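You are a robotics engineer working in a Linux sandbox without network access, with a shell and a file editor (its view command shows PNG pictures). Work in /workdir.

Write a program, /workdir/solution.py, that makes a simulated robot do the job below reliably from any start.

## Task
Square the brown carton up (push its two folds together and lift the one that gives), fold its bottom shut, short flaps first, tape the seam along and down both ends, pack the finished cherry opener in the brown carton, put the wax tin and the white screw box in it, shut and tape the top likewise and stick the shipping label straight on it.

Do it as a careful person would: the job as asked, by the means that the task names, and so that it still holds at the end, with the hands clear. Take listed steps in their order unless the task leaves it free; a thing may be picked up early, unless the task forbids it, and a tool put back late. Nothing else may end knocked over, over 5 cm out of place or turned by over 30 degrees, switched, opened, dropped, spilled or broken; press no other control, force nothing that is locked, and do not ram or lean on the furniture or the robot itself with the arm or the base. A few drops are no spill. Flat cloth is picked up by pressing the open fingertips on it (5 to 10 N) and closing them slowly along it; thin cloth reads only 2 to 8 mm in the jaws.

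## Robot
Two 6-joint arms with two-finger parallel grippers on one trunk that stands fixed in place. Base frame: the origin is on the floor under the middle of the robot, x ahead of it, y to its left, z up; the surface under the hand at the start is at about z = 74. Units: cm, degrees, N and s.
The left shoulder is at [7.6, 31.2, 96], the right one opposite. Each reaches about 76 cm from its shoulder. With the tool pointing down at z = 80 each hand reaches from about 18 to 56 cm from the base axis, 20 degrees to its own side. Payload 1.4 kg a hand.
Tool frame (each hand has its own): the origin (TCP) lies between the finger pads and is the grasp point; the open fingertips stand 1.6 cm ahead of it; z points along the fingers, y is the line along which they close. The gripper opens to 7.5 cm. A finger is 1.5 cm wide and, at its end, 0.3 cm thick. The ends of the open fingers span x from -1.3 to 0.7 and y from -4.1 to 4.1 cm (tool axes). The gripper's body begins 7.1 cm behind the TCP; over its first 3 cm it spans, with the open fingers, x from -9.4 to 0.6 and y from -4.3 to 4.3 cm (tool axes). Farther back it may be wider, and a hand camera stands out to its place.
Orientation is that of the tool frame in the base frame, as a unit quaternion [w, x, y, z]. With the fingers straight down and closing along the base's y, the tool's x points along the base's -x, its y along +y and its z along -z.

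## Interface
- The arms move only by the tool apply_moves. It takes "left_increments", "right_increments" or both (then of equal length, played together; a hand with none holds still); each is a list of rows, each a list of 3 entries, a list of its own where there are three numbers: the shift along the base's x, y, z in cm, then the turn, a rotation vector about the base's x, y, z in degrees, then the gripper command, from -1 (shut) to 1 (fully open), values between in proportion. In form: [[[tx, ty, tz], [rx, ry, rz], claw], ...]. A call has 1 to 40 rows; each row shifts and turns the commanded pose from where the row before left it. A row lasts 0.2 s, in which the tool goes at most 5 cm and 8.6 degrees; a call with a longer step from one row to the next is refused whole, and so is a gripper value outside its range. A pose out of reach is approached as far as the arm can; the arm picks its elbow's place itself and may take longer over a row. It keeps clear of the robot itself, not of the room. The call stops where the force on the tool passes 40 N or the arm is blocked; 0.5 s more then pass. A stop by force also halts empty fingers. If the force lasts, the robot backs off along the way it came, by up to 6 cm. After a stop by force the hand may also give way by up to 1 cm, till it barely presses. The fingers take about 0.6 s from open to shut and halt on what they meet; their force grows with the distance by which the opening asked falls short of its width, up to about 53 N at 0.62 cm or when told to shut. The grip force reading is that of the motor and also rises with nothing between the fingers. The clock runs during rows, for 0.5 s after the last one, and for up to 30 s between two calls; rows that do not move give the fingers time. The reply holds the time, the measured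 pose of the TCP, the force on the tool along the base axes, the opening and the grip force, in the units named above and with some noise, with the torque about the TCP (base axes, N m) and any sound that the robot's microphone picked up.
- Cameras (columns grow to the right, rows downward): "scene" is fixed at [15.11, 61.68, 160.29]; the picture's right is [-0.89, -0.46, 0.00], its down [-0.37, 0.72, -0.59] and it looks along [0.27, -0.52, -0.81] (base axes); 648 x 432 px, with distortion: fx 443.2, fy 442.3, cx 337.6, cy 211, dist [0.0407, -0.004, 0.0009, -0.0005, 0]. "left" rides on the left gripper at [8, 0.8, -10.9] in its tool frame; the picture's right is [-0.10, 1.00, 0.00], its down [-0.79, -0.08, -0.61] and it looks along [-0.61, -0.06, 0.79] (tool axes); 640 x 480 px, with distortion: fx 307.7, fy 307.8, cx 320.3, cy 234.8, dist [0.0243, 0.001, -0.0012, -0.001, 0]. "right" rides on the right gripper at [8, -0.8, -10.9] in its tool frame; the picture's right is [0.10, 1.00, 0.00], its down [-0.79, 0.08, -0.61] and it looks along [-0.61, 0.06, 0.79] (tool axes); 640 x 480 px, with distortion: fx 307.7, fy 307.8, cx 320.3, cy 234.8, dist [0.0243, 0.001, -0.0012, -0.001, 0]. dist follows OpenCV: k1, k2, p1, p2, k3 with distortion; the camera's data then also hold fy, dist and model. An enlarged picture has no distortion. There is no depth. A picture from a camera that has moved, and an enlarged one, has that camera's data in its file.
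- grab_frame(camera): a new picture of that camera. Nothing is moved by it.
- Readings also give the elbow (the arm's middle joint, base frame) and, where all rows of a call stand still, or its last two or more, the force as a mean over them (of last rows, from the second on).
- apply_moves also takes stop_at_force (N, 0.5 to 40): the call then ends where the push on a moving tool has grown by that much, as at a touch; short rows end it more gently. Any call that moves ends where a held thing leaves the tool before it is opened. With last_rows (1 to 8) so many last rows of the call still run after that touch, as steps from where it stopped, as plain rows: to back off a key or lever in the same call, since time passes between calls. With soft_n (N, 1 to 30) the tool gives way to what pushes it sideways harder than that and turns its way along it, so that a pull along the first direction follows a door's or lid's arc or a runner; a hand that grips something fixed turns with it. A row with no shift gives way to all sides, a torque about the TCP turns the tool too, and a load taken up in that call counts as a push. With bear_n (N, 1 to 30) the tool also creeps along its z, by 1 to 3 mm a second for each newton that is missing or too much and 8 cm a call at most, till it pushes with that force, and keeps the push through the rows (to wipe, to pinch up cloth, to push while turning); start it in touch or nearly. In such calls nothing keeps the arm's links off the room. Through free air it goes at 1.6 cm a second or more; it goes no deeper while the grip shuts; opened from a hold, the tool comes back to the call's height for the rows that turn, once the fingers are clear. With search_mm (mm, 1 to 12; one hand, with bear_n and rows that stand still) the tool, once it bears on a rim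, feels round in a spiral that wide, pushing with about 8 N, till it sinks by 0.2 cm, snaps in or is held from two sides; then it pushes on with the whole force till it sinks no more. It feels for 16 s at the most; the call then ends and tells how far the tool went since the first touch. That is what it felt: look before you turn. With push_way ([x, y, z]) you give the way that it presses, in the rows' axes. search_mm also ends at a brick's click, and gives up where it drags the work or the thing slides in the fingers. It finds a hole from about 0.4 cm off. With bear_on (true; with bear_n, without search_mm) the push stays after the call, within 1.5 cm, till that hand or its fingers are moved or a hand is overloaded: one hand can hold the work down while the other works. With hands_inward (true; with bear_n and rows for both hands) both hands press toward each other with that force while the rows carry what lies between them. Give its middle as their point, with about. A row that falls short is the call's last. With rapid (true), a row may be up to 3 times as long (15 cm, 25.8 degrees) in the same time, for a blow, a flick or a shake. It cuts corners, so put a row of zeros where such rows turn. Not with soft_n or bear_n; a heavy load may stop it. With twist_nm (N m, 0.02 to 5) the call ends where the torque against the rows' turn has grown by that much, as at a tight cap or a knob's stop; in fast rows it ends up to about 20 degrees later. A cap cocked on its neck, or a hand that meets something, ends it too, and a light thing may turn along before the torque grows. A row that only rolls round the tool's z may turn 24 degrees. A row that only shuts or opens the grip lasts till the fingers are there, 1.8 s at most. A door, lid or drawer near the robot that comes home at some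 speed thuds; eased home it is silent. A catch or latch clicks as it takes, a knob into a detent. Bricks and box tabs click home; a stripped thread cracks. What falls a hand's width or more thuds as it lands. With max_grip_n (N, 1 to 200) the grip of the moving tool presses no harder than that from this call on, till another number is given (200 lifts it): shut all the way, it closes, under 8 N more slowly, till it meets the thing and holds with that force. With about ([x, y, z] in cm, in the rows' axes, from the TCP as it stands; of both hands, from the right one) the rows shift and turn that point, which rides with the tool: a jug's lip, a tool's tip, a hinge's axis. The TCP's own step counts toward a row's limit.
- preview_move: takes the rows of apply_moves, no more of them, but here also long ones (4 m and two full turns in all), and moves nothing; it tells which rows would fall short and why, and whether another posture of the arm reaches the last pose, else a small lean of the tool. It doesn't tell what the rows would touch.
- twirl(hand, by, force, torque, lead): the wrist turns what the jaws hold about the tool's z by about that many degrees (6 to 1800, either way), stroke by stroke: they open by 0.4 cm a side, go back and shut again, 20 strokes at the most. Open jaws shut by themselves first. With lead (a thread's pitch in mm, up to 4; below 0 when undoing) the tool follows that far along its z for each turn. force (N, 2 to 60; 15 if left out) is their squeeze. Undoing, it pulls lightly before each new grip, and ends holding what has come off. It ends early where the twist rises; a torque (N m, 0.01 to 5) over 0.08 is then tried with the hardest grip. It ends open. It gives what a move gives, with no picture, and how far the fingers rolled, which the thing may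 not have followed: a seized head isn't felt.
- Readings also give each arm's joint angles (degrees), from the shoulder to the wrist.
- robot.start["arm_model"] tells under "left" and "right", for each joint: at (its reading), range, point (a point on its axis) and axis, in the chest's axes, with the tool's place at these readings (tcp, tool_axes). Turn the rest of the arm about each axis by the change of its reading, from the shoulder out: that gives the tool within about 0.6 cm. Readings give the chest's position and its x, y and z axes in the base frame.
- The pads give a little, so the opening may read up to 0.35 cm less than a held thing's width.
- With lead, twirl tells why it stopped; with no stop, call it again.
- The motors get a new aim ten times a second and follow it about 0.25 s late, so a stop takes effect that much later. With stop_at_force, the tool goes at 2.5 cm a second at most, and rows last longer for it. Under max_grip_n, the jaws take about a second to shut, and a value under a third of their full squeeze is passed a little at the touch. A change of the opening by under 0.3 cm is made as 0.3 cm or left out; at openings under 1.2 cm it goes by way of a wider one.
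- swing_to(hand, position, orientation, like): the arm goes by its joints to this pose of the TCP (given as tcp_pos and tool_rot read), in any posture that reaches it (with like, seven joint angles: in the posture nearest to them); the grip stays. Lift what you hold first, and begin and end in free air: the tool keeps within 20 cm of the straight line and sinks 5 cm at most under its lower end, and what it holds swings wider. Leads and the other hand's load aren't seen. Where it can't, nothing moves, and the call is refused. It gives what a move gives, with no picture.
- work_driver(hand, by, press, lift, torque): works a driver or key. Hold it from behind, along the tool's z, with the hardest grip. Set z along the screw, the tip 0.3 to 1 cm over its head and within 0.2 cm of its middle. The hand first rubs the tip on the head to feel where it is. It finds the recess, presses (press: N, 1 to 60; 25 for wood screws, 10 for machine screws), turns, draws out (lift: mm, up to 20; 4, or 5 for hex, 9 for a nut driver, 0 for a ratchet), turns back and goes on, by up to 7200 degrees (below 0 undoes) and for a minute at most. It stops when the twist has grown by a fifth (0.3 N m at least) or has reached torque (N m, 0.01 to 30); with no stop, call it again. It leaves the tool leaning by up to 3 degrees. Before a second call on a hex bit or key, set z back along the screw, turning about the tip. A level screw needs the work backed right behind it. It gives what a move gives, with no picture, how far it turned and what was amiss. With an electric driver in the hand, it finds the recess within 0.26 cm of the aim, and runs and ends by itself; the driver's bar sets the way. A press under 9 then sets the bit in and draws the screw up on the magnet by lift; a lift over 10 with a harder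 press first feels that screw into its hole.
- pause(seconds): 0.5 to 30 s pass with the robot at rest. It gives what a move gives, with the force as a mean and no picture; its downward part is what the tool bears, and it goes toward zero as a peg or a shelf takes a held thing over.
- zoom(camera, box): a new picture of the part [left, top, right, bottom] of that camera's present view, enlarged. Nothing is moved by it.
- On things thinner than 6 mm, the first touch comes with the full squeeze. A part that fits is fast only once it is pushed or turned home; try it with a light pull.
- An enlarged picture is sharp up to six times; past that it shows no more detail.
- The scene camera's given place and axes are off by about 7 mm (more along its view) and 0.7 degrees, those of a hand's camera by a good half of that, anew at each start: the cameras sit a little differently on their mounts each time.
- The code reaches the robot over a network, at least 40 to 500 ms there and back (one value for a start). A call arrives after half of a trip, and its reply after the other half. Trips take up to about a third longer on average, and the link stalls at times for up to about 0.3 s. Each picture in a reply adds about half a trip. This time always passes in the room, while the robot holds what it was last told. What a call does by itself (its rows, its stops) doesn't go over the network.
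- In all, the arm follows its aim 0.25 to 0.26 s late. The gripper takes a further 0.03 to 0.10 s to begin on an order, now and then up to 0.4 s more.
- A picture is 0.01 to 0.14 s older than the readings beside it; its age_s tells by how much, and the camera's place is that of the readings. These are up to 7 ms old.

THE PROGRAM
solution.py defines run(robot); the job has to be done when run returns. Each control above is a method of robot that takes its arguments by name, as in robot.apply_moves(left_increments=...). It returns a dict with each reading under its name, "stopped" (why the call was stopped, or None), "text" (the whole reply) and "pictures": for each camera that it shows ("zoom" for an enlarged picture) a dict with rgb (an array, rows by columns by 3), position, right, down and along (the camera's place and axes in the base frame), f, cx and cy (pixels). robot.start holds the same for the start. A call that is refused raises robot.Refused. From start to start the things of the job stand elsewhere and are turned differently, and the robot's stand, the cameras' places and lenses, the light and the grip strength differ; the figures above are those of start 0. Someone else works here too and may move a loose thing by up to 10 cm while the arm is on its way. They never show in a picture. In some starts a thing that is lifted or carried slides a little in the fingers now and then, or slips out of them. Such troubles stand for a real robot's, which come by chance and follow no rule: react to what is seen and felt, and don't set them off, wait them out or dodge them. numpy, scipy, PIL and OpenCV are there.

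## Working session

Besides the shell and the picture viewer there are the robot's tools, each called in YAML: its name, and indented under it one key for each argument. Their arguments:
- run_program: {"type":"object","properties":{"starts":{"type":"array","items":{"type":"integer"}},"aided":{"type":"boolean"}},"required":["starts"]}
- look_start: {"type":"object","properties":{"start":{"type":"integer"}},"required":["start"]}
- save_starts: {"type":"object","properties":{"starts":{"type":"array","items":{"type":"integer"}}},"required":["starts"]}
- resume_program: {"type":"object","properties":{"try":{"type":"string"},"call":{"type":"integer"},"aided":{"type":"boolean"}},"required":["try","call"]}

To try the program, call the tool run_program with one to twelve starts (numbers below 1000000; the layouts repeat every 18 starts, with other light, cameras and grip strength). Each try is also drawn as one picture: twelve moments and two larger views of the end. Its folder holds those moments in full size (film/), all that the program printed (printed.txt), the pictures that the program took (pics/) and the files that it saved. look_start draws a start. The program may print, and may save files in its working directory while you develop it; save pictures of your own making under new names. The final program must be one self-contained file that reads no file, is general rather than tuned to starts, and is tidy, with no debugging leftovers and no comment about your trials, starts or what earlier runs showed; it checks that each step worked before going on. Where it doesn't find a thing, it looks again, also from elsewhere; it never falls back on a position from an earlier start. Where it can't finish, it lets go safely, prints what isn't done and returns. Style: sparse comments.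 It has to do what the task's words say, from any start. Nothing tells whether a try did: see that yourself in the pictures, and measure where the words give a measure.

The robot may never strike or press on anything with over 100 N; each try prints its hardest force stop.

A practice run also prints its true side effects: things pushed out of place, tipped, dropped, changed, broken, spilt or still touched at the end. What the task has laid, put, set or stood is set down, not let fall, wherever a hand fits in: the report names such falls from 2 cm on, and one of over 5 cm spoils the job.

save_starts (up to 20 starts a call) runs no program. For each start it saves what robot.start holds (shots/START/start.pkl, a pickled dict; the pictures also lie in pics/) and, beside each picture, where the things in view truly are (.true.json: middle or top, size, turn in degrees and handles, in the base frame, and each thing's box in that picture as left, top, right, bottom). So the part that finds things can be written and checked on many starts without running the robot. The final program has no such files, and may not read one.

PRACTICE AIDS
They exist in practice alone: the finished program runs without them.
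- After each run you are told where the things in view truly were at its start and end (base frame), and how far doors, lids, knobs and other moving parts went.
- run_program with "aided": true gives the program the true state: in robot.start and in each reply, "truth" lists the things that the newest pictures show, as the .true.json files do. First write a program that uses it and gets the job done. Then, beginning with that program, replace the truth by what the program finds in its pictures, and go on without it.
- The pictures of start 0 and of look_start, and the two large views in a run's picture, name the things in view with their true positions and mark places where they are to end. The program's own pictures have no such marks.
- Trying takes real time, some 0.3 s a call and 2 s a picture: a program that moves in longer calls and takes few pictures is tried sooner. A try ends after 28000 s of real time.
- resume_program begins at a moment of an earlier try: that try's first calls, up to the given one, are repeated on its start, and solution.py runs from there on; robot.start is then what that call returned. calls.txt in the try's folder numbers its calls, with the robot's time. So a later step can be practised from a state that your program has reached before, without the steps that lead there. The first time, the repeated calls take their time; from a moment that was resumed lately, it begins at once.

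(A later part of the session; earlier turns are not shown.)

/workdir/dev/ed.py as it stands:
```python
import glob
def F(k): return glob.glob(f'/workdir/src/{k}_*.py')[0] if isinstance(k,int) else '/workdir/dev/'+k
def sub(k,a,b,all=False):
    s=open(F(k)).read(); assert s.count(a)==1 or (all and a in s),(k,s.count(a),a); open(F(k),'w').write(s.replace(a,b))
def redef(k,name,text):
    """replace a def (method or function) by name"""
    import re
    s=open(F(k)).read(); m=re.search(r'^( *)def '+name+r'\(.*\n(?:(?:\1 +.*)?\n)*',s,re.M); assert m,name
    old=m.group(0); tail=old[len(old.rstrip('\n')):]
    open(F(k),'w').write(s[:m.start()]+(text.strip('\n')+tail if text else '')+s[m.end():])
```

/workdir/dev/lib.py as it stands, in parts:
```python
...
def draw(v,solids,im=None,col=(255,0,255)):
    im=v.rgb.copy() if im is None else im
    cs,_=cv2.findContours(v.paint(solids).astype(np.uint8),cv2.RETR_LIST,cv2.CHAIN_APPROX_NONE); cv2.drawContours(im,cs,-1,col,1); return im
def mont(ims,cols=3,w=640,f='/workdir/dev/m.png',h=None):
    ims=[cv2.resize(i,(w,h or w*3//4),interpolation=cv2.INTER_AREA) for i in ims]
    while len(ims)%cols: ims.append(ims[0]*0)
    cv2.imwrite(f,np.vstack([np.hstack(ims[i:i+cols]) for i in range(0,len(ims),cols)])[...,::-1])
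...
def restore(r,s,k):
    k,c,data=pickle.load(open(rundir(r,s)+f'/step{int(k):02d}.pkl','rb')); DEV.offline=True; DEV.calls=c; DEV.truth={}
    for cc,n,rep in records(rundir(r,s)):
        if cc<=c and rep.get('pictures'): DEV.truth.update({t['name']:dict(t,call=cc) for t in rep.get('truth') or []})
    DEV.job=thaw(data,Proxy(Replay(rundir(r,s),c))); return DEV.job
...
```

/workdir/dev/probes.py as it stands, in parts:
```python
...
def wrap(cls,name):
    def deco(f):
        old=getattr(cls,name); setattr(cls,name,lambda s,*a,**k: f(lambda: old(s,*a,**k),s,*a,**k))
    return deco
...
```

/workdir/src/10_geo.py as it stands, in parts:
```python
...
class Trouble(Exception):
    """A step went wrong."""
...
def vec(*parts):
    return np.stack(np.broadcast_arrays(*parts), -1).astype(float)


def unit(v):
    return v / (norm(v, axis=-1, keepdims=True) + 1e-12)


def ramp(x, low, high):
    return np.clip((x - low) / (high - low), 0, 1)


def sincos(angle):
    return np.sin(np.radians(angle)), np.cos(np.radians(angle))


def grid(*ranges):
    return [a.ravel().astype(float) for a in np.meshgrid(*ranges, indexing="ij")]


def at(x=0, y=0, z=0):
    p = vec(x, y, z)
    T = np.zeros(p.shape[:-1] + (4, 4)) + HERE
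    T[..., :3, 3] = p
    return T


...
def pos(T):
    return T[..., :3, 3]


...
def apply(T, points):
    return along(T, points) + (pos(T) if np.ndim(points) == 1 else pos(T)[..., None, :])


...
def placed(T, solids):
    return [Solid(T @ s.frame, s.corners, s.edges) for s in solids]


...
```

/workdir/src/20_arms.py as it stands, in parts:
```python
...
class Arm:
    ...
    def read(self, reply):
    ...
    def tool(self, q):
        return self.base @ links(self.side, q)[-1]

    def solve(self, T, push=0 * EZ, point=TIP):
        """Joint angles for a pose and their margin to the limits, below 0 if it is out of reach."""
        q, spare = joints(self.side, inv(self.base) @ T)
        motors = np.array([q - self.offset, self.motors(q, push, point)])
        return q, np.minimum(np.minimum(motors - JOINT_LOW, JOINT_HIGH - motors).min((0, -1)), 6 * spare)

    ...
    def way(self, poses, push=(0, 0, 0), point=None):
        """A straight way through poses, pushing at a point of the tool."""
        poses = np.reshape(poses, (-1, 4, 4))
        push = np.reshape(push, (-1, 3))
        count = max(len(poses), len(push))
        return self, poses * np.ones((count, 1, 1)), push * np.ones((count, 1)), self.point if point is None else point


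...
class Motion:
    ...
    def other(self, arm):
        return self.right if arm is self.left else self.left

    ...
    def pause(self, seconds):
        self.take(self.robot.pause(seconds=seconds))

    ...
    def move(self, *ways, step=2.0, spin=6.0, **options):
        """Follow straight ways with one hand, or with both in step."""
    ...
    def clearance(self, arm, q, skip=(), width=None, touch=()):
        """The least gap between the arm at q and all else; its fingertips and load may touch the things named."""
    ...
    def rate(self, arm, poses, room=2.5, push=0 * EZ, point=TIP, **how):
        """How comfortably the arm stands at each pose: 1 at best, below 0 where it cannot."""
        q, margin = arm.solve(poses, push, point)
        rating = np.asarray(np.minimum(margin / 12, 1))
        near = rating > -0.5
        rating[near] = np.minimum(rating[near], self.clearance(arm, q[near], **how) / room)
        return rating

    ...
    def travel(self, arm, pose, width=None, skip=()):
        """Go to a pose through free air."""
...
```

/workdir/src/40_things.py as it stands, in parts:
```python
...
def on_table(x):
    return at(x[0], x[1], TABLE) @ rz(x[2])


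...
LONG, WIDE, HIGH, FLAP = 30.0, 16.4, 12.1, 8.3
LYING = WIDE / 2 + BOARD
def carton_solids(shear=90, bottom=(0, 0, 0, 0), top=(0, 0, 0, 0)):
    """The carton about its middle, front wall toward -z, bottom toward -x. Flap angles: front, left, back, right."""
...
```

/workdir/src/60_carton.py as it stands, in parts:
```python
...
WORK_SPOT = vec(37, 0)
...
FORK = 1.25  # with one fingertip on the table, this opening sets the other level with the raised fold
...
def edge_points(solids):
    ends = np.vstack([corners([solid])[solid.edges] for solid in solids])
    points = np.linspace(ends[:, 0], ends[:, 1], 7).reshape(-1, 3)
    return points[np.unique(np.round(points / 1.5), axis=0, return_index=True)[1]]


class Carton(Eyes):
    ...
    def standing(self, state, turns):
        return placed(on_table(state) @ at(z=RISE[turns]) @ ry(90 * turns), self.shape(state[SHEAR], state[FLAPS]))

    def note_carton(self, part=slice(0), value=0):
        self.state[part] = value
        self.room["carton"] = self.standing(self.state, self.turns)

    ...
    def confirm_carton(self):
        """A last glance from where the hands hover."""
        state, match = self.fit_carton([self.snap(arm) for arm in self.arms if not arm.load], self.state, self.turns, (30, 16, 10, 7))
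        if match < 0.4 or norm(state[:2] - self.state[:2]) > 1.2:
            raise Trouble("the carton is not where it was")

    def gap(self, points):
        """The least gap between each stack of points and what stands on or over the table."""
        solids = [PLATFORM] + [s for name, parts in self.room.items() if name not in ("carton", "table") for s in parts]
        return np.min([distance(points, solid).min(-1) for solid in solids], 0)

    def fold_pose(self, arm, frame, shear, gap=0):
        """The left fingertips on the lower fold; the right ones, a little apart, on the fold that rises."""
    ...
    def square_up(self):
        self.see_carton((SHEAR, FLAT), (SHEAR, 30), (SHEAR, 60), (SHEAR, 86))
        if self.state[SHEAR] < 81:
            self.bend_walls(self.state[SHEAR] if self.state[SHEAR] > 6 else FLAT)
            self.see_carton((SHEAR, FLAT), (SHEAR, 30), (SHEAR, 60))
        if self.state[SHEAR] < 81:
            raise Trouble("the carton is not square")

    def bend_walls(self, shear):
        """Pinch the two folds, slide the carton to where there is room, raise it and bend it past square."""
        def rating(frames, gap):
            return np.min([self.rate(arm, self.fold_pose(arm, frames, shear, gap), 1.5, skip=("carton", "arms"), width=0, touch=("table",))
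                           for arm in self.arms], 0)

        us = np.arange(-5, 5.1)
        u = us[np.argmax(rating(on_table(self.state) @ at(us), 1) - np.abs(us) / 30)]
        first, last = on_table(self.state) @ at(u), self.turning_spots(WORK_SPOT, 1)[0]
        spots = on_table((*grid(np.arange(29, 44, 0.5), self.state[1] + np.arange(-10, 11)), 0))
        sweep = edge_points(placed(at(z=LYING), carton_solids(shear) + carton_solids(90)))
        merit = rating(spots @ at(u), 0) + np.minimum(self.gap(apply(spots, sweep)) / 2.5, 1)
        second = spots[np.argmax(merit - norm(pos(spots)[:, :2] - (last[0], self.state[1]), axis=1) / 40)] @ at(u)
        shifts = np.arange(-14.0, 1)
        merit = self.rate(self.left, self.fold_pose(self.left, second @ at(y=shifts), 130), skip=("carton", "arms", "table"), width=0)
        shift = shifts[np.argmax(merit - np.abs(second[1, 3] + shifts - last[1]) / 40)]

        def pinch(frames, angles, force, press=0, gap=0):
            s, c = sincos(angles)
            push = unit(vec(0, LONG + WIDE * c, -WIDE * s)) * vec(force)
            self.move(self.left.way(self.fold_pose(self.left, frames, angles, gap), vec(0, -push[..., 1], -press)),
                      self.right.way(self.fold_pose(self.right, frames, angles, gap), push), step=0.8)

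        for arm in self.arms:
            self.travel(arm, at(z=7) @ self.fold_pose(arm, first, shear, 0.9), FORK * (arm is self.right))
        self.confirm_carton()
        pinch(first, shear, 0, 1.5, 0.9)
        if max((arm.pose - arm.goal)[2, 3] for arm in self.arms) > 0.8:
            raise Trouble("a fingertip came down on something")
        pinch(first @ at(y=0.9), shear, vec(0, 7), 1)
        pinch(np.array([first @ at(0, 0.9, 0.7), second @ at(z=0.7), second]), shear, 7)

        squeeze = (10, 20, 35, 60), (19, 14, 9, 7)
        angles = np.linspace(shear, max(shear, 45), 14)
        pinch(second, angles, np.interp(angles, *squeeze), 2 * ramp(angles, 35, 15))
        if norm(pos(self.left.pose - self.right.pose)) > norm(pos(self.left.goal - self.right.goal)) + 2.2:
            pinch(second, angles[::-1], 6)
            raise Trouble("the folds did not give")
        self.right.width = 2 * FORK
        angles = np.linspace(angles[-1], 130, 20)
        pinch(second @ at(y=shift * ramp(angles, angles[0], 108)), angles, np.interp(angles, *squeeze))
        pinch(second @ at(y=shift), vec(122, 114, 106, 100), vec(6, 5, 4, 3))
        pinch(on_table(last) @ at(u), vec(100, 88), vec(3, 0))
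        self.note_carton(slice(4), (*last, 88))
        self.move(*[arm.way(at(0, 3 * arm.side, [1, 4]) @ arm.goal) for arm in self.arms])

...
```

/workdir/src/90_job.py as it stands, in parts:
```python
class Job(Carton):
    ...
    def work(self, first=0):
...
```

resume_program:
  try: "049_start9"
  call: 36
  aided: true

```text
start 9: the program ran to its end; ended at 149 s after 54 calls; force stops 0; side effects: none; picture: runs/055_start9/film.png
truly, at the start (base frame, cm): brown carton middle [39.5, 12.2, 74.2], turned -90.0 degrees; finished cherry opener middle [39.0, 39.0, 76.0], turned 180.0 degrees; brown carton inside top [34.0, 12.2, 82.6], turned -90.0 degrees; wax tin middle [60.0, 28.4, 75.1], turned 12.0 degrees; white screw box middle [68.7, 40.5, 75.0], turned -148.0 degrees; shipping label middle [64.5, -29.0, 81.5], turned -90.0 degrees; brown carton back bottom flap middle [29.2, -4.2, 75.1], turned to 0.0 degrees (shut 90.0, open 0.0); brown carton back wall middle [39.5, -4.2, 75.1], turned to 178.0 degrees (shut 90.0, open 0.0); brown carton front bottom flap middle [29.2, 12.2, 74.2], turned to 0.0 degrees (shut 90.0, open 0.0); brown carton back top flap middle [49.8, -4.2, 75.1], turned to 0.0 degrees (shut 90.0, open 0.0); brown carton left bottom flap middle [29.6, 19.0, 74.9], turned to 0.0 degrees (shut 90.0, open 0.0); wax rag middle [53.5, 69.3, 90.1], its own corners [[42.7, 79.8, 90.1], [42.8, 59.1, 90.1], [63.7, 59.1, 90.1], [63.6, 79.9, 90.1]], 100% lying open; brown carton left wall middle [39.5, 19.0, 74.9], turned to 2.0 degrees (shut 90.0, open 0.0); brown carton front top flap middle [49.8, 12.2, 74.2], turned to 0.0 degrees (shut 90.0, open 0.0); blue tape gun middle [40.4, -32.6, 76.9], turned 10.0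 degrees; brown carton left top flap middle [49.4, 19.0, 74.9], turned to 0.0 degrees (shut 90.0, open 0.0)
truly, at the end (base frame, cm): brown carton middle [33.5, -2.5, 74.2], turned -90.0 degrees; finished cherry opener middle [39.0, 39.0, 76.0], turned 180.0 degrees; wax tin middle [60.0, 28.4, 75.1], turned 12.0 degrees; white screw box middle [68.7, 40.5, 75.0], turned -148.0 degrees; shipping label middle [64.5, -29.0, 81.5], turned -90.0 degrees; brown carton left wall middle [33.6, 11.8, 82.6], turned to 83.5 degrees (shut 90.0, open 0.0); brown carton left bottom flap middle [23.7, 11.8, 82.6], turned to 0.0 degrees (shut 90.0, open 0.0); brown carton right wall middle [33.4, -18.6, 82.5], turned to 83.5 degrees (shut 90.0, open 0.0); brown carton right bottom flap middle [23.5, -18.5, 82.5], turned to -0.0 degrees (shut 90.0, open 0.0); brown carton back wall middle [33.4, -4.4, 90.9], turned to 96.5 degrees (shut 90.0, open 0.0); brown carton left top flap middle [43.4, 11.7, 82.6], turned to 0.0 degrees (shut 90.0, open 0.0); brown carton back bottom flap middle [23.2, -4.3, 90.9], turned to 0.0 degrees (shut 90.0, open 0.0); brown carton back top flap middle [43.7, -4.4, 90.9], turned to 0.0 degrees (shut 90.0, open 0.0); brown carton right top flap middle [43.2, -18.7, 82.5], turned to 0.0 degrees (shut 90.0, open 0.0); brown carton front bottom flap middle [23.2, -2.4, 74.2], turned to 0.0 degrees (shut 90.0, open 0.0); blue tape gun middle [40.4, -33.1, 76.9], turned 7.0 degrees
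truly, parts that move: brown carton back bottom flap turns from 90 (shut) to 0 (open) degrees: 0 at the start, 0 to 0 on the way, 0 at the end; brown carton back wall turns from 90 (shut) to 0 (open) degrees: 178 at the start, 45 to 178 on the way, 96.5 at the end; brown carton front bottom flap turns from 90 (shut) to 0 (open) degrees: 0 at the start, 0 to 0 on the way, 0 at the end; brown carton back top flap turns from 90 (shut) to 0 (open) degrees: 0 at the start, 0 to 0 on the way, 0 at the end; brown carton left bottom flap turns from 90 (shut) to 0 (open) degrees: 0 at the start, 0 to 0 on the way, 0 at the end; brown carton left wall turns from 90 (shut) to 0 (open) degrees: 2 at the start, 2 to 135 on the way, 83.5 at the end; brown carton front top flap turns from 90 (shut) to 0 (open) degrees: 0 at the start, 0 to 0.2 on the way, 0.2 at the end; brown carton left top flap turns from 90 (shut) to 0 (open) degrees: 0 at the start, 0 to 0 on the way, 0 at the end
```

```bash
cd /workdir && dev/pr
```

```text
--- 055_start9
== 1 square the carton up #36 t74 cpu0
#40 see k0 [39.2 11.9 -1.1] 3 1 -1 -1 0 d [-0.1 0. -0.1] m1.00/1 | e [-0.1 0. -0.1] 2 0 0 0 ? tilt 0
#46 l [36.7 28.2 75.7] 0 0 -1 r [35.7 -21.2 76.1] 0 0 -1 | [39.4 11.9 -1. ] 2 0 0 0 0 0
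#48 l [36.5 28.3 74. ] 0 0 0 r [36.2 -20.9 75.2] 0 1 -3 | [39.4 11.9 -1. ] 2 0 0 0 0 0
#50 l [36.6 28.3 74. ] 0 -7 0 r [35.8 -19.6 74.7] 0 8 -2 | [39.7 12.9 -1. ] 2 0 0 0 0 0
#52 l [32.4 27.4 74.5] 0 -7 1 r [31.9 -20.6 74.9] 0 7 1 | [35.6 11.9 -1.6] 2 0 0 0 0 1
#54 l [29.6 26.6 74.2] 0 -9 -2 r [29.6 -21.3 74.6] 0 8 -1 | [33. 11.3 -1. ] 2 0 0 0 0 0
#56 l [29.7 26.8 74.1] 0 -21 -4 r [29.5 -21.4 74.6] 0 18 1 | [33. 11.3 -1. ] 2 0 0 0 0 0
#58 l [29.6 26.8 74.1] 0 -18 -3 r [29.8 -21. 77.9] -1 16 -1 | [33. 11.2 -1. ] 14 0 0 0 0 0
#60 l [29.6 26.7 74.2] 0 -13 -1 r [29.8 -19.9 80.8] 0 12 -1 | [33. 11.2 -1. ] 25 0 0 0 0 0
#62 l [29.6 26.8 74.1] 0 -9 2 r [29.8 -17.9 84. ] 0 9 -3 | [32.9 11.3 -1. ] 37 0 0 0 0 0
#64 l [29.5 26.8 74.2] 0 -8 3 r [29.8 -16.2 85.8] 0 9 -5 | [32.9 11.3 -1. ] 46 0 0 0 0 0
#66 l [29.3 23.3 74.5] 0 -6 2 r [29.6 -15.3 88.6] -1 4 -3 | [32.7 7.8 -1. ] 67 0 0 0 0 1
#68 l [29.2 19.2 74.8] 0 -3 3 r [29.4 -14.9 89.8] 0 3 -2 | [32.4 3.7 -1. ] 83 0 0 0 0 2
#70 l [29.4 15.3 75.3] 0 -3 1 r [29.4 -14.3 89.9] 0 3 -2 | [32.6 -0.2 -1.6] 100 0 0 0 0 3
#72 l [29.4 12. 75.5] 0 -3 1 r [29.3 -13.5 89.1] 0 3 -2 | [32.4 -3.4 -2.1] 115 0 0 0 0 3
#74 l [29.4 11.8 75.2] 0 -3 1 r [29.2 -10.2 87.2] 0 4 -2 | [32.3 -3.6 -2.7] 129 0 0 0 0 3
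#76 l [29.8 12.4 75. ] -1 -8 -2 r [29.4 -9. 86.4] 1 16 -9 | [32.4 -3.5 -2.7] 135 0 0 0 0 4
#78 l [29.3 11.6 75.1] -1 1 2 r [29.1 -12.3 88.3] 0 -2 1 | [32.1 -3.8 -2.7] 121 0 0 0 0 2
#80 l [29.5 11.8 75. ] 0 0 1 r [29.3 -15.5 89.5] 0 -1 1 | [32.3 -4.2 -2.7] 107 0 0 0 0 0
#82 l [30.9 14.8 75.1] 0 0 0 r [30.8 -13.9 89.8] 0 0 0 | [33.1 -2.7 -2.7] 106 0 0 0 0 0
#84 l [30.9 15.3 74.7] 0 1 0 r [30.8 -15.9 90.3] 0 -1 0 | [33.1 -2.7 -1.6] 98 0 0 0 0 0
#86 l [30.7 18.4 78.7] 0 0 1 r [30.9 -18.9 93.7] 0 -2 1 | [33.1 -2.7 -1.6] 84 0 0 0 0 0
#90 see k0 [33.4 -2.8 -1.9] 85 1 0 -1 2 d [-0.6 -2.8 -1.9] m0.74/1 | e [0.3 -0.1 -0.3] 84 0 0 0 0 tilt 0
halt at 2 #90 t148 cpu2
```

```bash
cd /workdir && cat > /tmp/e.py <<'EOF'
exec(open('/workdir/dev/ed.py').read())
redef(60,'bend_walls','''
    def bend_walls(self, shear):
        """Pinch the two folds, slide the carton to where there is room, raise it and bend it past square."""
        def rating(frames, gap):
            return np.min([self.rate(arm, self.fold_pose(arm, frames, shear, gap), 1.5, skip=("carton", "arms"), width=FORK, touch=("table",))
                           for arm in self.arms], 0)

        def pinch(frames, angles, force, press=0, gap=0):
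            s, c = sincos(angles)
            push = unit(vec(0, LONG + WIDE * c, -WIDE * s)) * vec(force)
            self.move(self.left.way(self.fold_pose(self.left, frames, angles, gap), vec(0, -push[..., 1], -press)),
                      self.right.way(self.fold_pose(self.right, frames, angles, gap), push), step=0.8)

        us = np.arange(-5, 5.1)
        u = us[np.argmax(rating(on_table(self.state) @ at(us), 1.5) - np.abs(us) / 40)]
        first = on_table(self.state) @ at(u)
        spots = on_table((*grid(np.arange(29, 44, 0.5), self.state[1] + np.arange(-10, 11)), 0))
        sweep = edge_points(placed(at(z=LYING), carton_solids(shear) + carton_solids(90)))
        merit = rating(spots @ at(u), 0) + np.minimum(self.gap(apply(spots, sweep)) / 2.5, 1)
        second = spots[np.argmax(merit - norm(pos(spots)[:, :2] - (WORK_SPOT[0], self.state[1]), axis=1) / 40)] @ at(u)
        shifts = np.arange(-14.0, 1)
        merit = self.rate(self.left, self.fold_pose(self.left, second @ at(y=shifts), 130), skip=("carton", "arms", "table"), width=0)
        shift = shifts[np.argmax(merit - np.abs(second[1, 3] + shifts - WORK_SPOT[1]) / 40)]
        third = second @ at(y=shift)

        for arm, width in zip(self.arms, (0, FORK)):
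            self.travel(arm, at(z=7) @ self.fold_pose(arm, first, shear, 0.9), width)
        self.confirm_carton()
        pinch(first, shear, 0, 1.5, 0.9)
        if max((arm.pose - arm.goal)[2, 3] for arm in self.arms) > 0.9:
            raise Trouble("a fingertip came down on something")
        pinch(first @ at(y=0.9), shear, vec(0, 7), 1)
        pinch(np.array([first @ at(0, 0.9, 0.7), second @ at(z=0.7), second]), shear, 7)

        squeeze = (10, 20, 35, 60, 130), (20, 14, 9, 7, 5)
        angles = np.linspace(shear, max(shear, 45), 14)
        pinch(second, angles, np.interp(angles, *squeeze), 2 * ramp(angles, 35, 15))
        if norm(pos(self.left.pose - self.right.pose)) > norm(pos(self.left.goal - self.right.goal)) + 2.2:
            pinch(second, angles[::-1], 6)
            raise Trouble("the folds did not give")
        self.right.width = 2 * FORK
        angles = np.linspace(angles[-1], 126, 20)
        pinch(second @ at(y=shift * ramp(angles, angles[0], 108)), angles, np.interp(angles, *squeeze))
        self.pause(6)
        pinch(third, vec(116, 106, 96, 86), vec(4, 3, 2, 0))
        self.note_carton(slice(4), (*pos(third @ at(-u))[:2], 0, 88))
        self.move(*[arm.way(at(0, 3 * arm.side, [1, 4]) @ arm.goal) for arm in self.arms])
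''')
EOF
python3 /tmp/e.py; python3 dev/build.py
```

```text
1303 lines
```

run_program:
  starts: [1,9,14]
  aided: true

```text
start 1: the program ran to its end; ended at 87 s after 45 calls; force stops 0; side effects: tape gun is still touched; picture: runs/056_start1/film.png
truly, at the start (base frame, cm): brown carton middle [29.4, 4.8, 74.2], turned -83.0 degrees; finished cherry opener middle [27.2, 32.7, 76.0], turned -180.0 degrees; brown carton inside top [24.0, 4.1, 82.6], turned -83.0 degrees; wax tin middle [47.8, 42.0, 75.1], turned -175.0 degrees; white screw box middle [49.1, 34.0, 75.0], turned 23.0 degrees; shipping label middle [54.3, -34.8, 81.5], turned -85.0 degrees; brown carton back wall middle [31.4, -11.6, 75.1], turned to 178.0 degrees (shut 90.0, open 0.0); brown carton back bottom flap middle [21.2, -12.8, 75.1], turned to 0.0 degrees (shut 90.0, open 0.0); brown carton front bottom flap middle [19.2, 3.6, 74.2], turned to 0.0 degrees (shut 90.0, open 0.0); brown carton back top flap middle [41.5, -10.4, 75.1], turned to 0.0 degrees (shut 90.0, open 0.0); brown carton left wall middle [28.6, 11.5, 74.9], turned to 2.0 degrees (shut 90.0, open 0.0); brown carton front top flap middle [39.6, 6.0, 74.2], turned to 0.0 degrees (shut 90.0, open 0.0); brown carton left bottom flap middle [18.8, 10.3, 74.9], turned to 0.0 degrees (shut 90.0, open 0.0); brown carton left top flap middle [38.4, 12.7, 74.9], turned to 0.0 degrees (shut 90.0, open 0.0); leaflet middle [56.4, 8.3, 87.3], turned -89.0 degrees; blue tape gun middle [30.4, -37.6, 76.9], turned 10.0 degrees
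truly, at the end (base frame, cm): brown carton middle [29.4, 4.8, 74.2], turned -83.0 degrees; finished cherry opener middle [27.2, 32.7, 76.0], turned -180.0 degrees; brown carton inside top [24.0, 4.1, 82.6], turned -83.0 degrees; wax tin middle [47.8, 42.0, 75.1], turned -175.0 degrees; white screw box middle [49.1, 34.0, 75.0], turned 23.0 degrees; shipping label middle [54.3, -34.8, 81.5], turned -85.0 degrees; blue tape gun middle [30.4, -37.6, 76.9], turned 10.0 degrees; brown carton left wall middle [28.6, 11.5, 74.9], turned to 2.0 degrees (shut 90.0, open 0.0); brown carton left top flap middle [38.4, 12.7, 74.9], turned to 0.0 degrees (shut 90.0, open 0.0); brown carton right wall middle [32.2, -18.3, 74.5], turned to 2.0 degrees (shut 90.0, open 0.0); brown carton right top flap middle [42.0, -17.1, 74.5], turned to -0.0 degrees (shut 90.0, open 0.0); brown carton left bottom flap middle [18.8, 10.3, 74.9], turned to 0.0 degrees (shut 90.0, open 0.0); brown carton back wall middle [31.4, -11.6, 75.1], turned to 178.0 degrees (shut 90.0, open 0.0); brown carton front top flap middle [39.6, 6.0, 74.2], turned to 0.0 degrees (shut 90.0, open 0.0); brown carton back top flap middle [41.5, -10.4, 75.1], turned to 0.0 degrees (shut 90.0, open 0.0); label feeder middle [56.9, -34.5, 77.7], turned -85.0 degrees
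truly, parts that move: brown carton back wall turns from 90 (shut) to 0 (open) degrees: 178 at the start, 178 to 178 on the way, 178 at the end; brown carton back bottom flap turns from 90 (shut) to 0 (open) degrees: 0 at the start, 0 to 0 on the way, 0 at the end; brown carton front bottom flap turns from 90 (shut) to 0 (open) degrees: 0 at the start, 0 to 0 on the way, 0 at the end; brown carton back top flap turns from 90 (shut) to 0 (open) degrees: 0 at the start, 0 to 0 on the way, 0 at the end; brown carton left wall turns from 90 (shut) to 0 (open) degrees: 2 at the start, 2 to 2 on the way, 2 at the end; brown carton front top flap turns from 90 (shut) to 0 (open) degrees: 0 at the start, 0 to 0 on the way, 0 at the end; brown carton left bottom flap turns from 90 (shut) to 0 (open) degrees: 0 at the start, 0 to 0 on the way, 0 at the end; brown carton left top flap turns from 90 (shut) to 0 (open) degrees: 0 at the start, 0 to 0 on the way, 0 at the end

start 9: the program ran to its end; ended at 143 s after 61 calls; force stops 0; side effects: none; picture: runs/056_start9/film.png
truly, at the start (base frame, cm): brown carton middle [39.5, 12.2, 74.2], turned -90.0 degrees; finished cherry opener middle [39.0, 39.0, 76.0], turned 180.0 degrees; brown carton inside top [34.0, 12.2, 82.6], turned -90.0 degrees; wax tin middle [60.0, 28.4, 75.1], turned 12.0 degrees; white screw box middle [68.7, 40.5, 75.0], turned -148.0 degrees; shipping label middle [64.5, -29.0, 81.5], turned -90.0 degrees; brown carton back bottom flap middle [29.2, -4.2, 75.1], turned to 0.0 degrees (shut 90.0, open 0.0); brown carton back wall middle [39.5, -4.2, 75.1], turned to 178.0 degrees (shut 90.0, open 0.0); brown carton front bottom flap middle [29.2, 12.2, 74.2], turned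 to 0.0 degrees (shut 90.0, open 0.0); brown carton back top flap middle [49.8, -4.2, 75.1], turned to 0.0 degrees (shut 90.0, open 0.0); brown carton left bottom flap middle [29.6, 19.0, 74.9], turned to 0.0 degrees (shut 90.0, open 0.0); wax rag middle [53.5, 69.3, 90.1], its own corners [[42.7, 79.8, 90.1], [42.8, 59.1, 90.1], [63.7, 59.1, 90.1], [63.6, 79.9, 90.1]], 100% lying open; brown carton left wall middle [39.5, 19.0, 74.9], turned to 2.0 degrees (shut 90.0, open 0.0); brown carton front top flap middle [49.8, 12.2, 74.2], turned to 0.0 degrees (shut 90.0, open 0.0); blue tape gun middle [40.4, -32.6, 76.9], turned 10.0 degrees; brown carton left top flap middle [49.4, 19.0, 74.9], turned to 0.0 degrees (shut 90.0, open 0.0)
truly, at the end (base frame, cm): brown carton middle [32.5, -4.8, 74.2], turned -91.0 degrees; finished cherry opener middle [39.0, 39.0, 76.0], turned 180.0 degrees; wax tin middle [60.0, 28.4, 75.1], turned 12.0 degrees; white screw box middle [68.7, 40.5, 75.0], turned -148.0 degrees; shipping label middle [64.5, -29.0, 81.5], turned -90.0 degrees; brown carton left wall middle [32.6, 10.5, 82.6], turned to 90.7 degrees (shut 90.0, open 0.0); brown carton left bottom flap middle [22.8, 10.6, 82.6], turned to 0.0 degrees (shut 90.0, open 0.0); brown carton left top flap middle [42.5, 10.4, 82.6], turned to 0.0 degrees (shut 90.0, open 0.0); brown carton right wall middle [32.4, -19.9, 82.6], turned to 90.7 degrees (shut 90.0, open 0.0); brown carton back wall middle [32.5, -4.6, 91.0], turned to 89.3 degrees (shut 90.0, open 0.0); brown carton right bottom flap middle [22.5, -19.8, 82.6], turned to 0.0 degrees (shut 90.0, open 0.0); brown carton back bottom flap middle [22.2, -4.5, 91.0], turned to 0.0 degrees (shut 90.0, open 0.0); brown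 carton right top flap middle [42.2, -19.9, 82.6], turned to 0.4 degrees (shut 90.0, open 0.0); brown carton back top flap middle [42.7, -4.6, 91.0], turned to -0.0 degrees (shut 90.0, open 0.0); brown carton front bottom flap middle [22.2, -4.7, 74.2], turned to 0.0 degrees (shut 90.0, open 0.0); blue tape gun middle [40.4, -33.2, 76.9], turned 6.0 degrees
truly, parts that move: brown carton back bottom flap turns from 90 (shut) to 0 (open) degrees: 0 at the start, 0 to 0 on the way, 0 at the end; brown carton back wall turns from 90 (shut) to 0 (open) degrees: 178 at the start, 45 to 178 on the way, 89.3 at the end; brown carton front bottom flap turns from 90 (shut) to 0 (open) degrees: 0 at the start, 0 to 0 on the way, 0 at the end; brown carton back top flap turns from 90 (shut) to 0 (open) degrees: 0 at the start, 0 to 0 on the way, -0 at the end; brown carton left bottom flap turns from 90 (shut) to 0 (open) degrees: 0 at the start, 0 to 0 on the way, 0 at the end; brown carton left wall turns from 90 (shut) to 0 (open) degrees: 2 at the start, 2 to 135 on the way, 90.7 at the end; brown carton front top flap turns from 90 (shut) to 0 (open) degrees: 0 at the start, 0 to 0.2 on the way, 0.2 at the end; brown carton left top flap turns from 90 (shut) to 0 (open) degrees: 0 at the start, 0 to 0 on the way, 0 at the end

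start 14: the program ran to its end; ended at 219 s after 109 calls; force stops 0; side effects: none; picture: runs/056_start14/film.png
truly, at the start (base frame, cm): brown carton middle [35.8, 0.5, 74.2], turned -96.0 degrees; finished cherry opener middle [40.0, 30.8, 76.0], turned 174.0 degrees; brown carton inside top [30.3, 1.1, 82.6], turned -96.0 degrees; wax tin middle [60.0, 28.8, 75.1], turned -141.0 degrees; white screw box middle [63.5, 18.6, 75.0], turned 111.0 degrees; shipping label middle [63.3, -39.1, 81.5], turned -77.0 degrees; brown carton back wall middle [34.0, -15.9, 75.1], turned to 178.0 degrees (shut 90.0, open 0.0); brown carton back bottom flap middle [23.8, -14.8, 75.1], turned to 0.0 degrees (shut 90.0, open 0.0); brown carton front bottom flap middle [25.6, 1.6, 74.2], turned to 0.0 degrees (shut 90.0, open 0.0); brown carton back top flap middle [44.1, -17.0, 75.1], turned to 0.0 degrees (shut 90.0, open 0.0); brown carton left wall middle [36.5, 7.2, 74.9], turned to 2.0 degrees (shut 90.0, open 0.0); brown carton front top flap middle [46.0, -0.6, 74.2], turned to 0.0 degrees (shut 90.0, open 0.0); brown carton left bottom flap middle [26.7, 8.3, 74.9], turned to 0.0 degrees (shut 90.0, open 0.0); brown carton left top flap middle [46.3, 6.1, 74.9], turned to 0.0 degrees (shut 90.0, open 0.0); wax rag middle [53.5, 59.3, 90.1], its own corners [[42.7, 69.8, 90.1], [42.8, 49.1, 90.1], [63.7, 49.1, 90.1], [63.6, 69.9, 90.1]], 100% lying open; blue tape gun middle [40.4, -42.6, 76.9], turned 10.0 degrees
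truly, at the end (base frame, cm): brown carton middle [29.1, -0.6, 88.4], turned -90.0 degrees; finished cherry opener middle [40.0, 30.8, 76.0], turned 174.0 degrees; brown carton inside top [37.5, -0.6, 93.9], turned -90.0 degrees; wax tin middle [60.0, 28.8, 75.1], turned -141.0 degrees; white screw box middle [63.5, 18.6, 75.0], turned 111.0 degrees; shipping label middle [63.3, -39.1, 81.5], turned -77.0 degrees; brown carton back bottom flap middle [46.0, -1.2, 98.7], turned to -1.5 degrees (shut 90.0, open 0.0); brown carton front bottom flap middle [29.0, -0.6, 98.7], turned to -1.1 degrees (shut 90.0, open 0.0); brown carton back wall middle [45.9, -1.2, 88.4], turned to 92.3 degrees (shut 90.0, open 0.0); brown carton right bottom flap middle [37.7, -12.0, 94.6], turned to 82.2 degrees (shut 90.0, open 0.0); brown carton front top flap middle [29.1, -0.6, 78.1], turned to -0.3 degrees (shut 90.0, open 0.0); brown carton left bottom flap middle [37.3, 10.1, 94.6], turned to 82.9 degrees (shut 90.0, open 0.0); brown carton right wall middle [37.6, -16.1, 88.4], turned to 87.7 degrees (shut 90.0, open 0.0); brown carton left wall middle [37.5, 14.3, 88.4], turned to 87.7 degrees (shut 90.0, open 0.0); brown carton back top flap middle [45.9, -1.2, 78.1], turned to 0.9 degrees (shut 90.0, open 0.0); brown carton right top flap middle [37.5, -16.1, 78.5], turned to -0.0 degrees (shut 90.0, open 0.0)
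truly, parts that move: brown carton back wall turns from 90 (shut) to 0 (open) degrees: 178 at the start, 47.8 to 178 on the way, 92.3 at the end; brown carton back bottom flap turns from 90 (shut) to 0 (open) degrees: 0 at the start, -1.5 to 0 on the way, -1.5 at the end; brown carton front bottom flap turns from 90 (shut) to 0 (open) degrees: 0 at the start, -1.1 to 0.2 on the way, -1.1 at the end; brown carton back top flap turns from 90 (shut) to 0 (open) degrees: 0 at the start, 0 to 0.9 on the way, 0.9 at the end; brown carton left wall turns from 90 (shut) to 0 (open) degrees: 2 at the start, 2 to 132.2 on the way, 87.7 at the end; brown carton front top flap turns from 90 (shut) to 0 (open) degrees: 0 at the start, -0.3 to 0.8 on the way, -0.3 at the end; brown carton left bottom flap turns from 90 (shut) to 0 (open) degrees: 0 at the start, 0 to 158.2 on the way, 82.9 at the end; brown carton left top flap turns from 90 (shut) to 0 (open) degrees: 0 at the start, 0 to 0 on the way, 0 at the end
```

```bash
cd /workdir && dev/pr
```

```text
--- 056_start1
== 0 look round #0 t0 cpu0
found [28.4 4.6 6.8] lea 0.3,0.0,0 gun 0.7,0.4,2 ope -0.1,0.3,-0 tin 0.0,-0.2,0 lab 0.1,0.1,0 box 0.0,0.3,-0
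== 1 square the carton up #36 t67 cpu6
#40 see k0 [28.3 4.7 6.4] 2 0 0 -1 0 d [-0.1 0. -0.3] m1.02/1 | e [-0.1 0. -0.2] 2 0 0 0 0 tilt 0
Stopped: a fingertip came down on something. Not done: square the carton up; turn its bottom up; fold the bottom's short flaps; fold the bottom's long flaps.
--- 056_start9
== 0 look round #0 t0 cpu0
found [39.6 12.4 -0.5] lea 0.4,-0.0,-0 gun -0.2,-0.0,0 ope -0.1,0.1,-1 tin -0.1,-0.1,0 lab -0.2,-0.6,4 box 0.1,0.0,4
== 1 square the carton up #36 t75 cpu6
#40 see k0 [39.5 12.5 -0.8] 3 1 -1 -1 0 d [-0.1 0. -0.3] m1.00/1
#56 see k0 [32.4 -4.5 -1.1] 90 1 0 -2 1 d [-0.1 -4. -1.1] m0.94/1 | e [0. 0. -0.1] 91 0 0 0 0 tilt 0
== 2 turn its bottom up #56 t134 cpu8
#60 see k0 [32.5 -4.4 -0.6] 90 1 0 -2 0 d [0. 0.1 0.5] m0.92/1 | e [0. 0.1 0.4] 91 0 0 0 0 tilt 0
Stopped: the right arm finds no free way. Not done: turn its bottom up; fold the bottom's short flaps; fold the bottom's long flaps.
--- 056_start14
== 0 look round #0 t0 cpu0
found [35.8 1.3 -4.1] lea 0.5,0.2,1 gun 0.8,0.6,2 ope -0.1,0.1,-1 tin 0.2,-0.3,0 lab 0.6,-0.1,0 box 0.5,0.3,-64
== 1 square the carton up #36 t60 cpu6
#40 see k0 [35.6 1.4 -4.1] 2 0 1 1 0 d [-0.1 0.1 -0. ] m0.90/1 | e [-0.1 0.1 0.3] 2 0 0 0 ? tilt 0
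#56 see k0 [32.6 -10.6 -0.9] 85 0 0 -2 0 d [0.1 -1. -0.9] m0.91/1 | e [0.2 0. 0.6] 85 0 0 0 0 tilt 0
== 2 turn its bottom up #56 t113 cpu8
#60 see k0 [32.5 -10.7 -0.6] 85 0 0 -3 0 d [-0.1 -0.1 0.4] m0.94/1 | e [0.2 -0.1 1. ] 85 0 0 0 0 tilt 0
#69 see k0 [37.3 -3.1 -0.1] 86 0 -1 -2 -1 d [0.3 -0.1 -0.1] m0.89/1 | e [0.5 -0.1 0.3] 85 0 0 0 0 tilt 0
#80 see k1 [36.9 -3. 1.9] 88 0 -4 -1 -2 d [-0.1 -0. 1.9] m0.91/1 | e [0.2 0. -0. ] 88 0 0 0 0 tilt 90
== 3 fold the bottom's short flaps #80 t165 cpu11
#84 see k1 [36.8 -3.1 1.7] 89 1 -4 0 -3 d [-0.1 -0.1 -0.2] m0.91/1 | e [0.1 -0. -0.2] 88 0 0 0 0 tilt 90
#94 see k1 [37.6 0.2 2. ] 87 -1 -4 1 -1 d [0.6 0.2 2. ] m0.84/1 | e [0.3 0.1 0.1] 87 0 0 0 0 tilt 90
#105 see k1 [37.8 -0.8 1.8] 92 0 92 -3 92 d [0.3 -1. -0.2] m0.88/1 | e [0.3 -1. -0.1] 88 -1 83 -2 82 tilt 90
== 4 fold the bottom's long flaps #105 t210 cpu13
#109 confirm [-0.4 1.7 -0.2 0.5] 0.97
Stopped: the carton is not where it was. Not done: fold the bottom's long flaps.
```

```bash
cd /workdir && cat dev/lib.py dev/rep.py | cut -c1-260
```

```text
import glob,pickle,json,sys,time,os
for _f in sorted(glob.glob('/workdir/src/[0-9]*.py')): exec(compile(open(_f).read(),_f,'exec'))
np.set_printoptions(precision=2,suppress=True,linewidth=200)
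def load(f):
    c=json.load(open(f[:-4]+'.json')); c['rgb']=cv2.imread(f)[...,::-1]; return c
def draw(v,solids,im=None,col=(255,0,255)):
    im=v.rgb.copy() if im is None else im
    cs,_=cv2.findContours(v.paint(solids).astype(np.uint8),cv2.RETR_LIST,cv2.CHAIN_APPROX_NONE); cv2.drawContours(im,cs,-1,col,1); return im
def mont(ims,cols=3,w=640,f='/workdir/dev/m.png',h=None):
    ims=[cv2.resize(i,(w,h or w*3//4),interpolation=cv2.INTER_AREA) for i in ims]
    while len(ims)%cols: ims.append(ims[0]*0)
    cv2.imwrite(f,np.vstack([np.hstack(ims[i:i+cols]) for i in range(0,len(ims),cols)])[...,::-1])
def layout(k):
    T={}
    for s in (k,k+18):
        for f in glob.glob(f'/workdir/shots/{s}/pics/*.true.json'):
            for t in json.load(open(f))['things']: T.setdefault(t['name'],t)
    if os.path.exists(f'/workdir/dev/truth{k}.json'):
        for n,t in json.load(open(f'/workdir/dev/truth{k}.json')).items(): T.setdefault(n,t)
    return T
def hooks():
    for f in ('hooks.py','probes.py'):
        if os.path.exists('/workdir/dev/'+f): exec(compile(open('/workdir/dev/'+f).read(),f,'exec'),globals())
def records(d):
    R=[]; f=open(d+'/rec.pkl','rb')
    while True:
        try: c,n,r=pickle.load(f)
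        except Exception: break
        if n=='sent': R[-1][2]['sent']=r
        else: R.append((c,n,r))
    files=sorted(glob.glob(d+'/pics/*.png'),key=lambda f:int(os.path.basename(f).split('_')[0])); P=[p for c,n,r in R[1:] for p in r['pictures'].values()]
    for p,f in zip(P,files[len(files)-len(P):]): p['file']=f
    return R
class Replay:
    Refused=KeyError
    def __init__(s,d,call=0): R=records(d); s.start=R[0][2]; s.R=[r for r in R[1:] if r[0]>call]; s.last=s.start
    def apply_moves(s,**k):
        if not s.R: raise SystemExit
        if s.R[0][1] in('apply_moves','pause'): s.last=s.R.pop(0)[2]; return s.last
        return dict(s.last,stopped=None)
    pause=apply_moves
    def grab_frame(s,camera,**k):
        while s.R and s.R[0][1] in('apply_moves','pause'): DEV.job.take(dict(s.apply_moves(),stopped=None))
        if not s.R: raise SystemExit
        c,n,r=s.R.pop(0); DEV.calls=c-1
        return dict(r,pictures={n:dict(p,rgb=cv2.imread(p['file'])[...,::-1]) for n,p in r['pictures'].items()})
def rundir(r,s): return f'/workdir/runs/{int(r):03d}_start{s}'
def restore(r,s,k):
    k,c,data=pickle.load(open(rundir(r,s)+f'/step{int(k):02d}.pkl','rb')); DEV.offline=True; DEV.calls=c; DEV.truth={}
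    for cc,n,rep in records(rundir(r,s)):
        if cc<=c and rep.get('pictures'): DEV.truth.update({t['name']:dict(t,call=cc) for t in rep.get('truth') or []})
    DEV.job=thaw(data,Proxy(Replay(rundir(r,s),c))); return DEV.job
hooks()
def crop(v,solids,pad=1.25,out=400,over=None):
    uv=v.project(corners(solids)); c=(uv.min(0)+uv.max(0))/2; k=min(8,out/((uv.max(0)-uv.min(0))*(1,4/3)).max()/pad)
    import copy; w=copy.copy(v); o=vec(out/2,out*3/8)-c*k
    w.rgb=cv2.warpAffine(v.rgb,np.array([[k,0,o[0]],[0,k,o[1]]]),(out,out*3//4)); w.f=v.f*k; w.mid=v.mid*k+o; w.rim=w.rgb[...,0]>0; im=None
    for s,col in zip([solids] if over is None else over,[(255,0,255),(0,255,0),(255,0,0),(0,255,255)]*9): im=draw(w,s,im,col)
    return w.rgb if im is None else im
def visible(v,solids): return (sample(v.hidden,v.project(corners(solids)),1.)==0).mean()
def cal(s): return thaw(open(f'/tmp/cal{s}.pkl','rb').read(),None)
STARTS=(0,1,2,3,4,5,7,10,11,13,15,16)
"""rep.py run start step [from to]: replay a step offline, verbosely"""
exec(open('/workdir/dev/lib.py').read())
r,s,k=sys.argv[1:4]; lo,hi=map(int,(sys.argv[4:6] or [0])+[9999]*(len(sys.argv)<6))
j=restore(r,s,k); DEV.verbose=True; _say=say
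def say(*a):
    if DEV.calls>hi: raise SystemExit
    if DEV.calls>=lo: _say(*a)
DEV.stop=int(k)+1; j.work(int(k))
```

```bash
cd /workdir && cat > dev/t.py <<'EOF'
exec(open('/workdir/dev/lib.py').read())
j=restore(56,9,2)
@wrap(Motion,'route')
def _(go,s,arm,goal,*a):
    try: return go()
    except Trouble:
        ends=np.array([arm.solve(arm.goal)[0],goal]); print(ends,pos(arm.tool(ends)),pos(s.other(arm).pose),[f.name for f in traceback.extract_stack()][-9:])
        for n in ['self','arms']+list(s.room): print(n,s.clearance(arm,ends,[x for x in list(s.room)+['arms'] if x!=n],7.5),end=';')
        raise
j.work(2)
j=restore(56,14,3); V=[]
@wrap(Job,'fit_carton')
def _(go,s,views,*a):
    r=go(); V.extend(draw(v,s.standing(r[0],1)) for v in views); return r
j.work(3); mont(V[-4:],2,560)
EOF
dev/py dev/t.py
```

```text
== 2 turn its bottom up #56 t0 cpu0
#60 see k0 [32.5 -4.4 -0.6] 90 1 0 -2 0 d [0. 0.1 0.5] m0.92/1 | e [0. 0.1 -0.2] 91 0 0 0 0 tilt 0
[[  -4.1    0.7  119.    62.1   46.2   23. ]
 [  -9.7   -3.2  156.8    7.8   55.8 -104. ]] [[ 28.9 -18.9  97.9]
 [ 31.9 -23.4  84.2]] [32.  14.5 84.6] ['attempt', 'attempt', '<lambda>', 'turn_carton', 'slide_carton', 'carry', 'travel', '<lambda>', '_']
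self [7.5 6.3];arms [7.5 6.3];carton [3.  1.8];table [5.4 2.5];leaflet [7.5 6.3];gun [7.5 4.1];opener [7.5 6.3];tin [7.5 6.3];label [7.5 6.3];box [7.5 6.3];feeder [7.5 6.3];Stopped: the right arm finds no free way. Not done: turn its bottom up; fold the bottom's short flaps; fold the bottom's long flaps.
== 3 fold the bottom's short flaps #80 t0 cpu3
#84 see k1 [36.8 -3.1 1.7] 89 1 -4 0 -3 d [-0.1 -0.1 -0.2] m0.91/1 | e [0.1 -0. -0.2] 88 0 0 0 0 tilt 90
#94 see k1 [37.6 0.2 2. ] 87 -1 -4 1 -1 d [0.6 0.2 2. ] m0.84/1 | e [0.3 0.1 0.1] 87 0 0 0 0 tilt 90
#105 see k1 [37.8 -0.8 1.8] 92 0 92 -3 92 d [0.3 -1. -0.2] m0.88/1 | e [0.3 -1. -0.1] 88 -1 83 -2 82 tilt 90
== 4 fold the bottom's long flaps #105 t210 cpu5
#109 confirm [-0.4 1.7 -0.2 0.5] 0.97
Stopped: the carton is not where it was. Not done: fold the bottom's long flaps.
```

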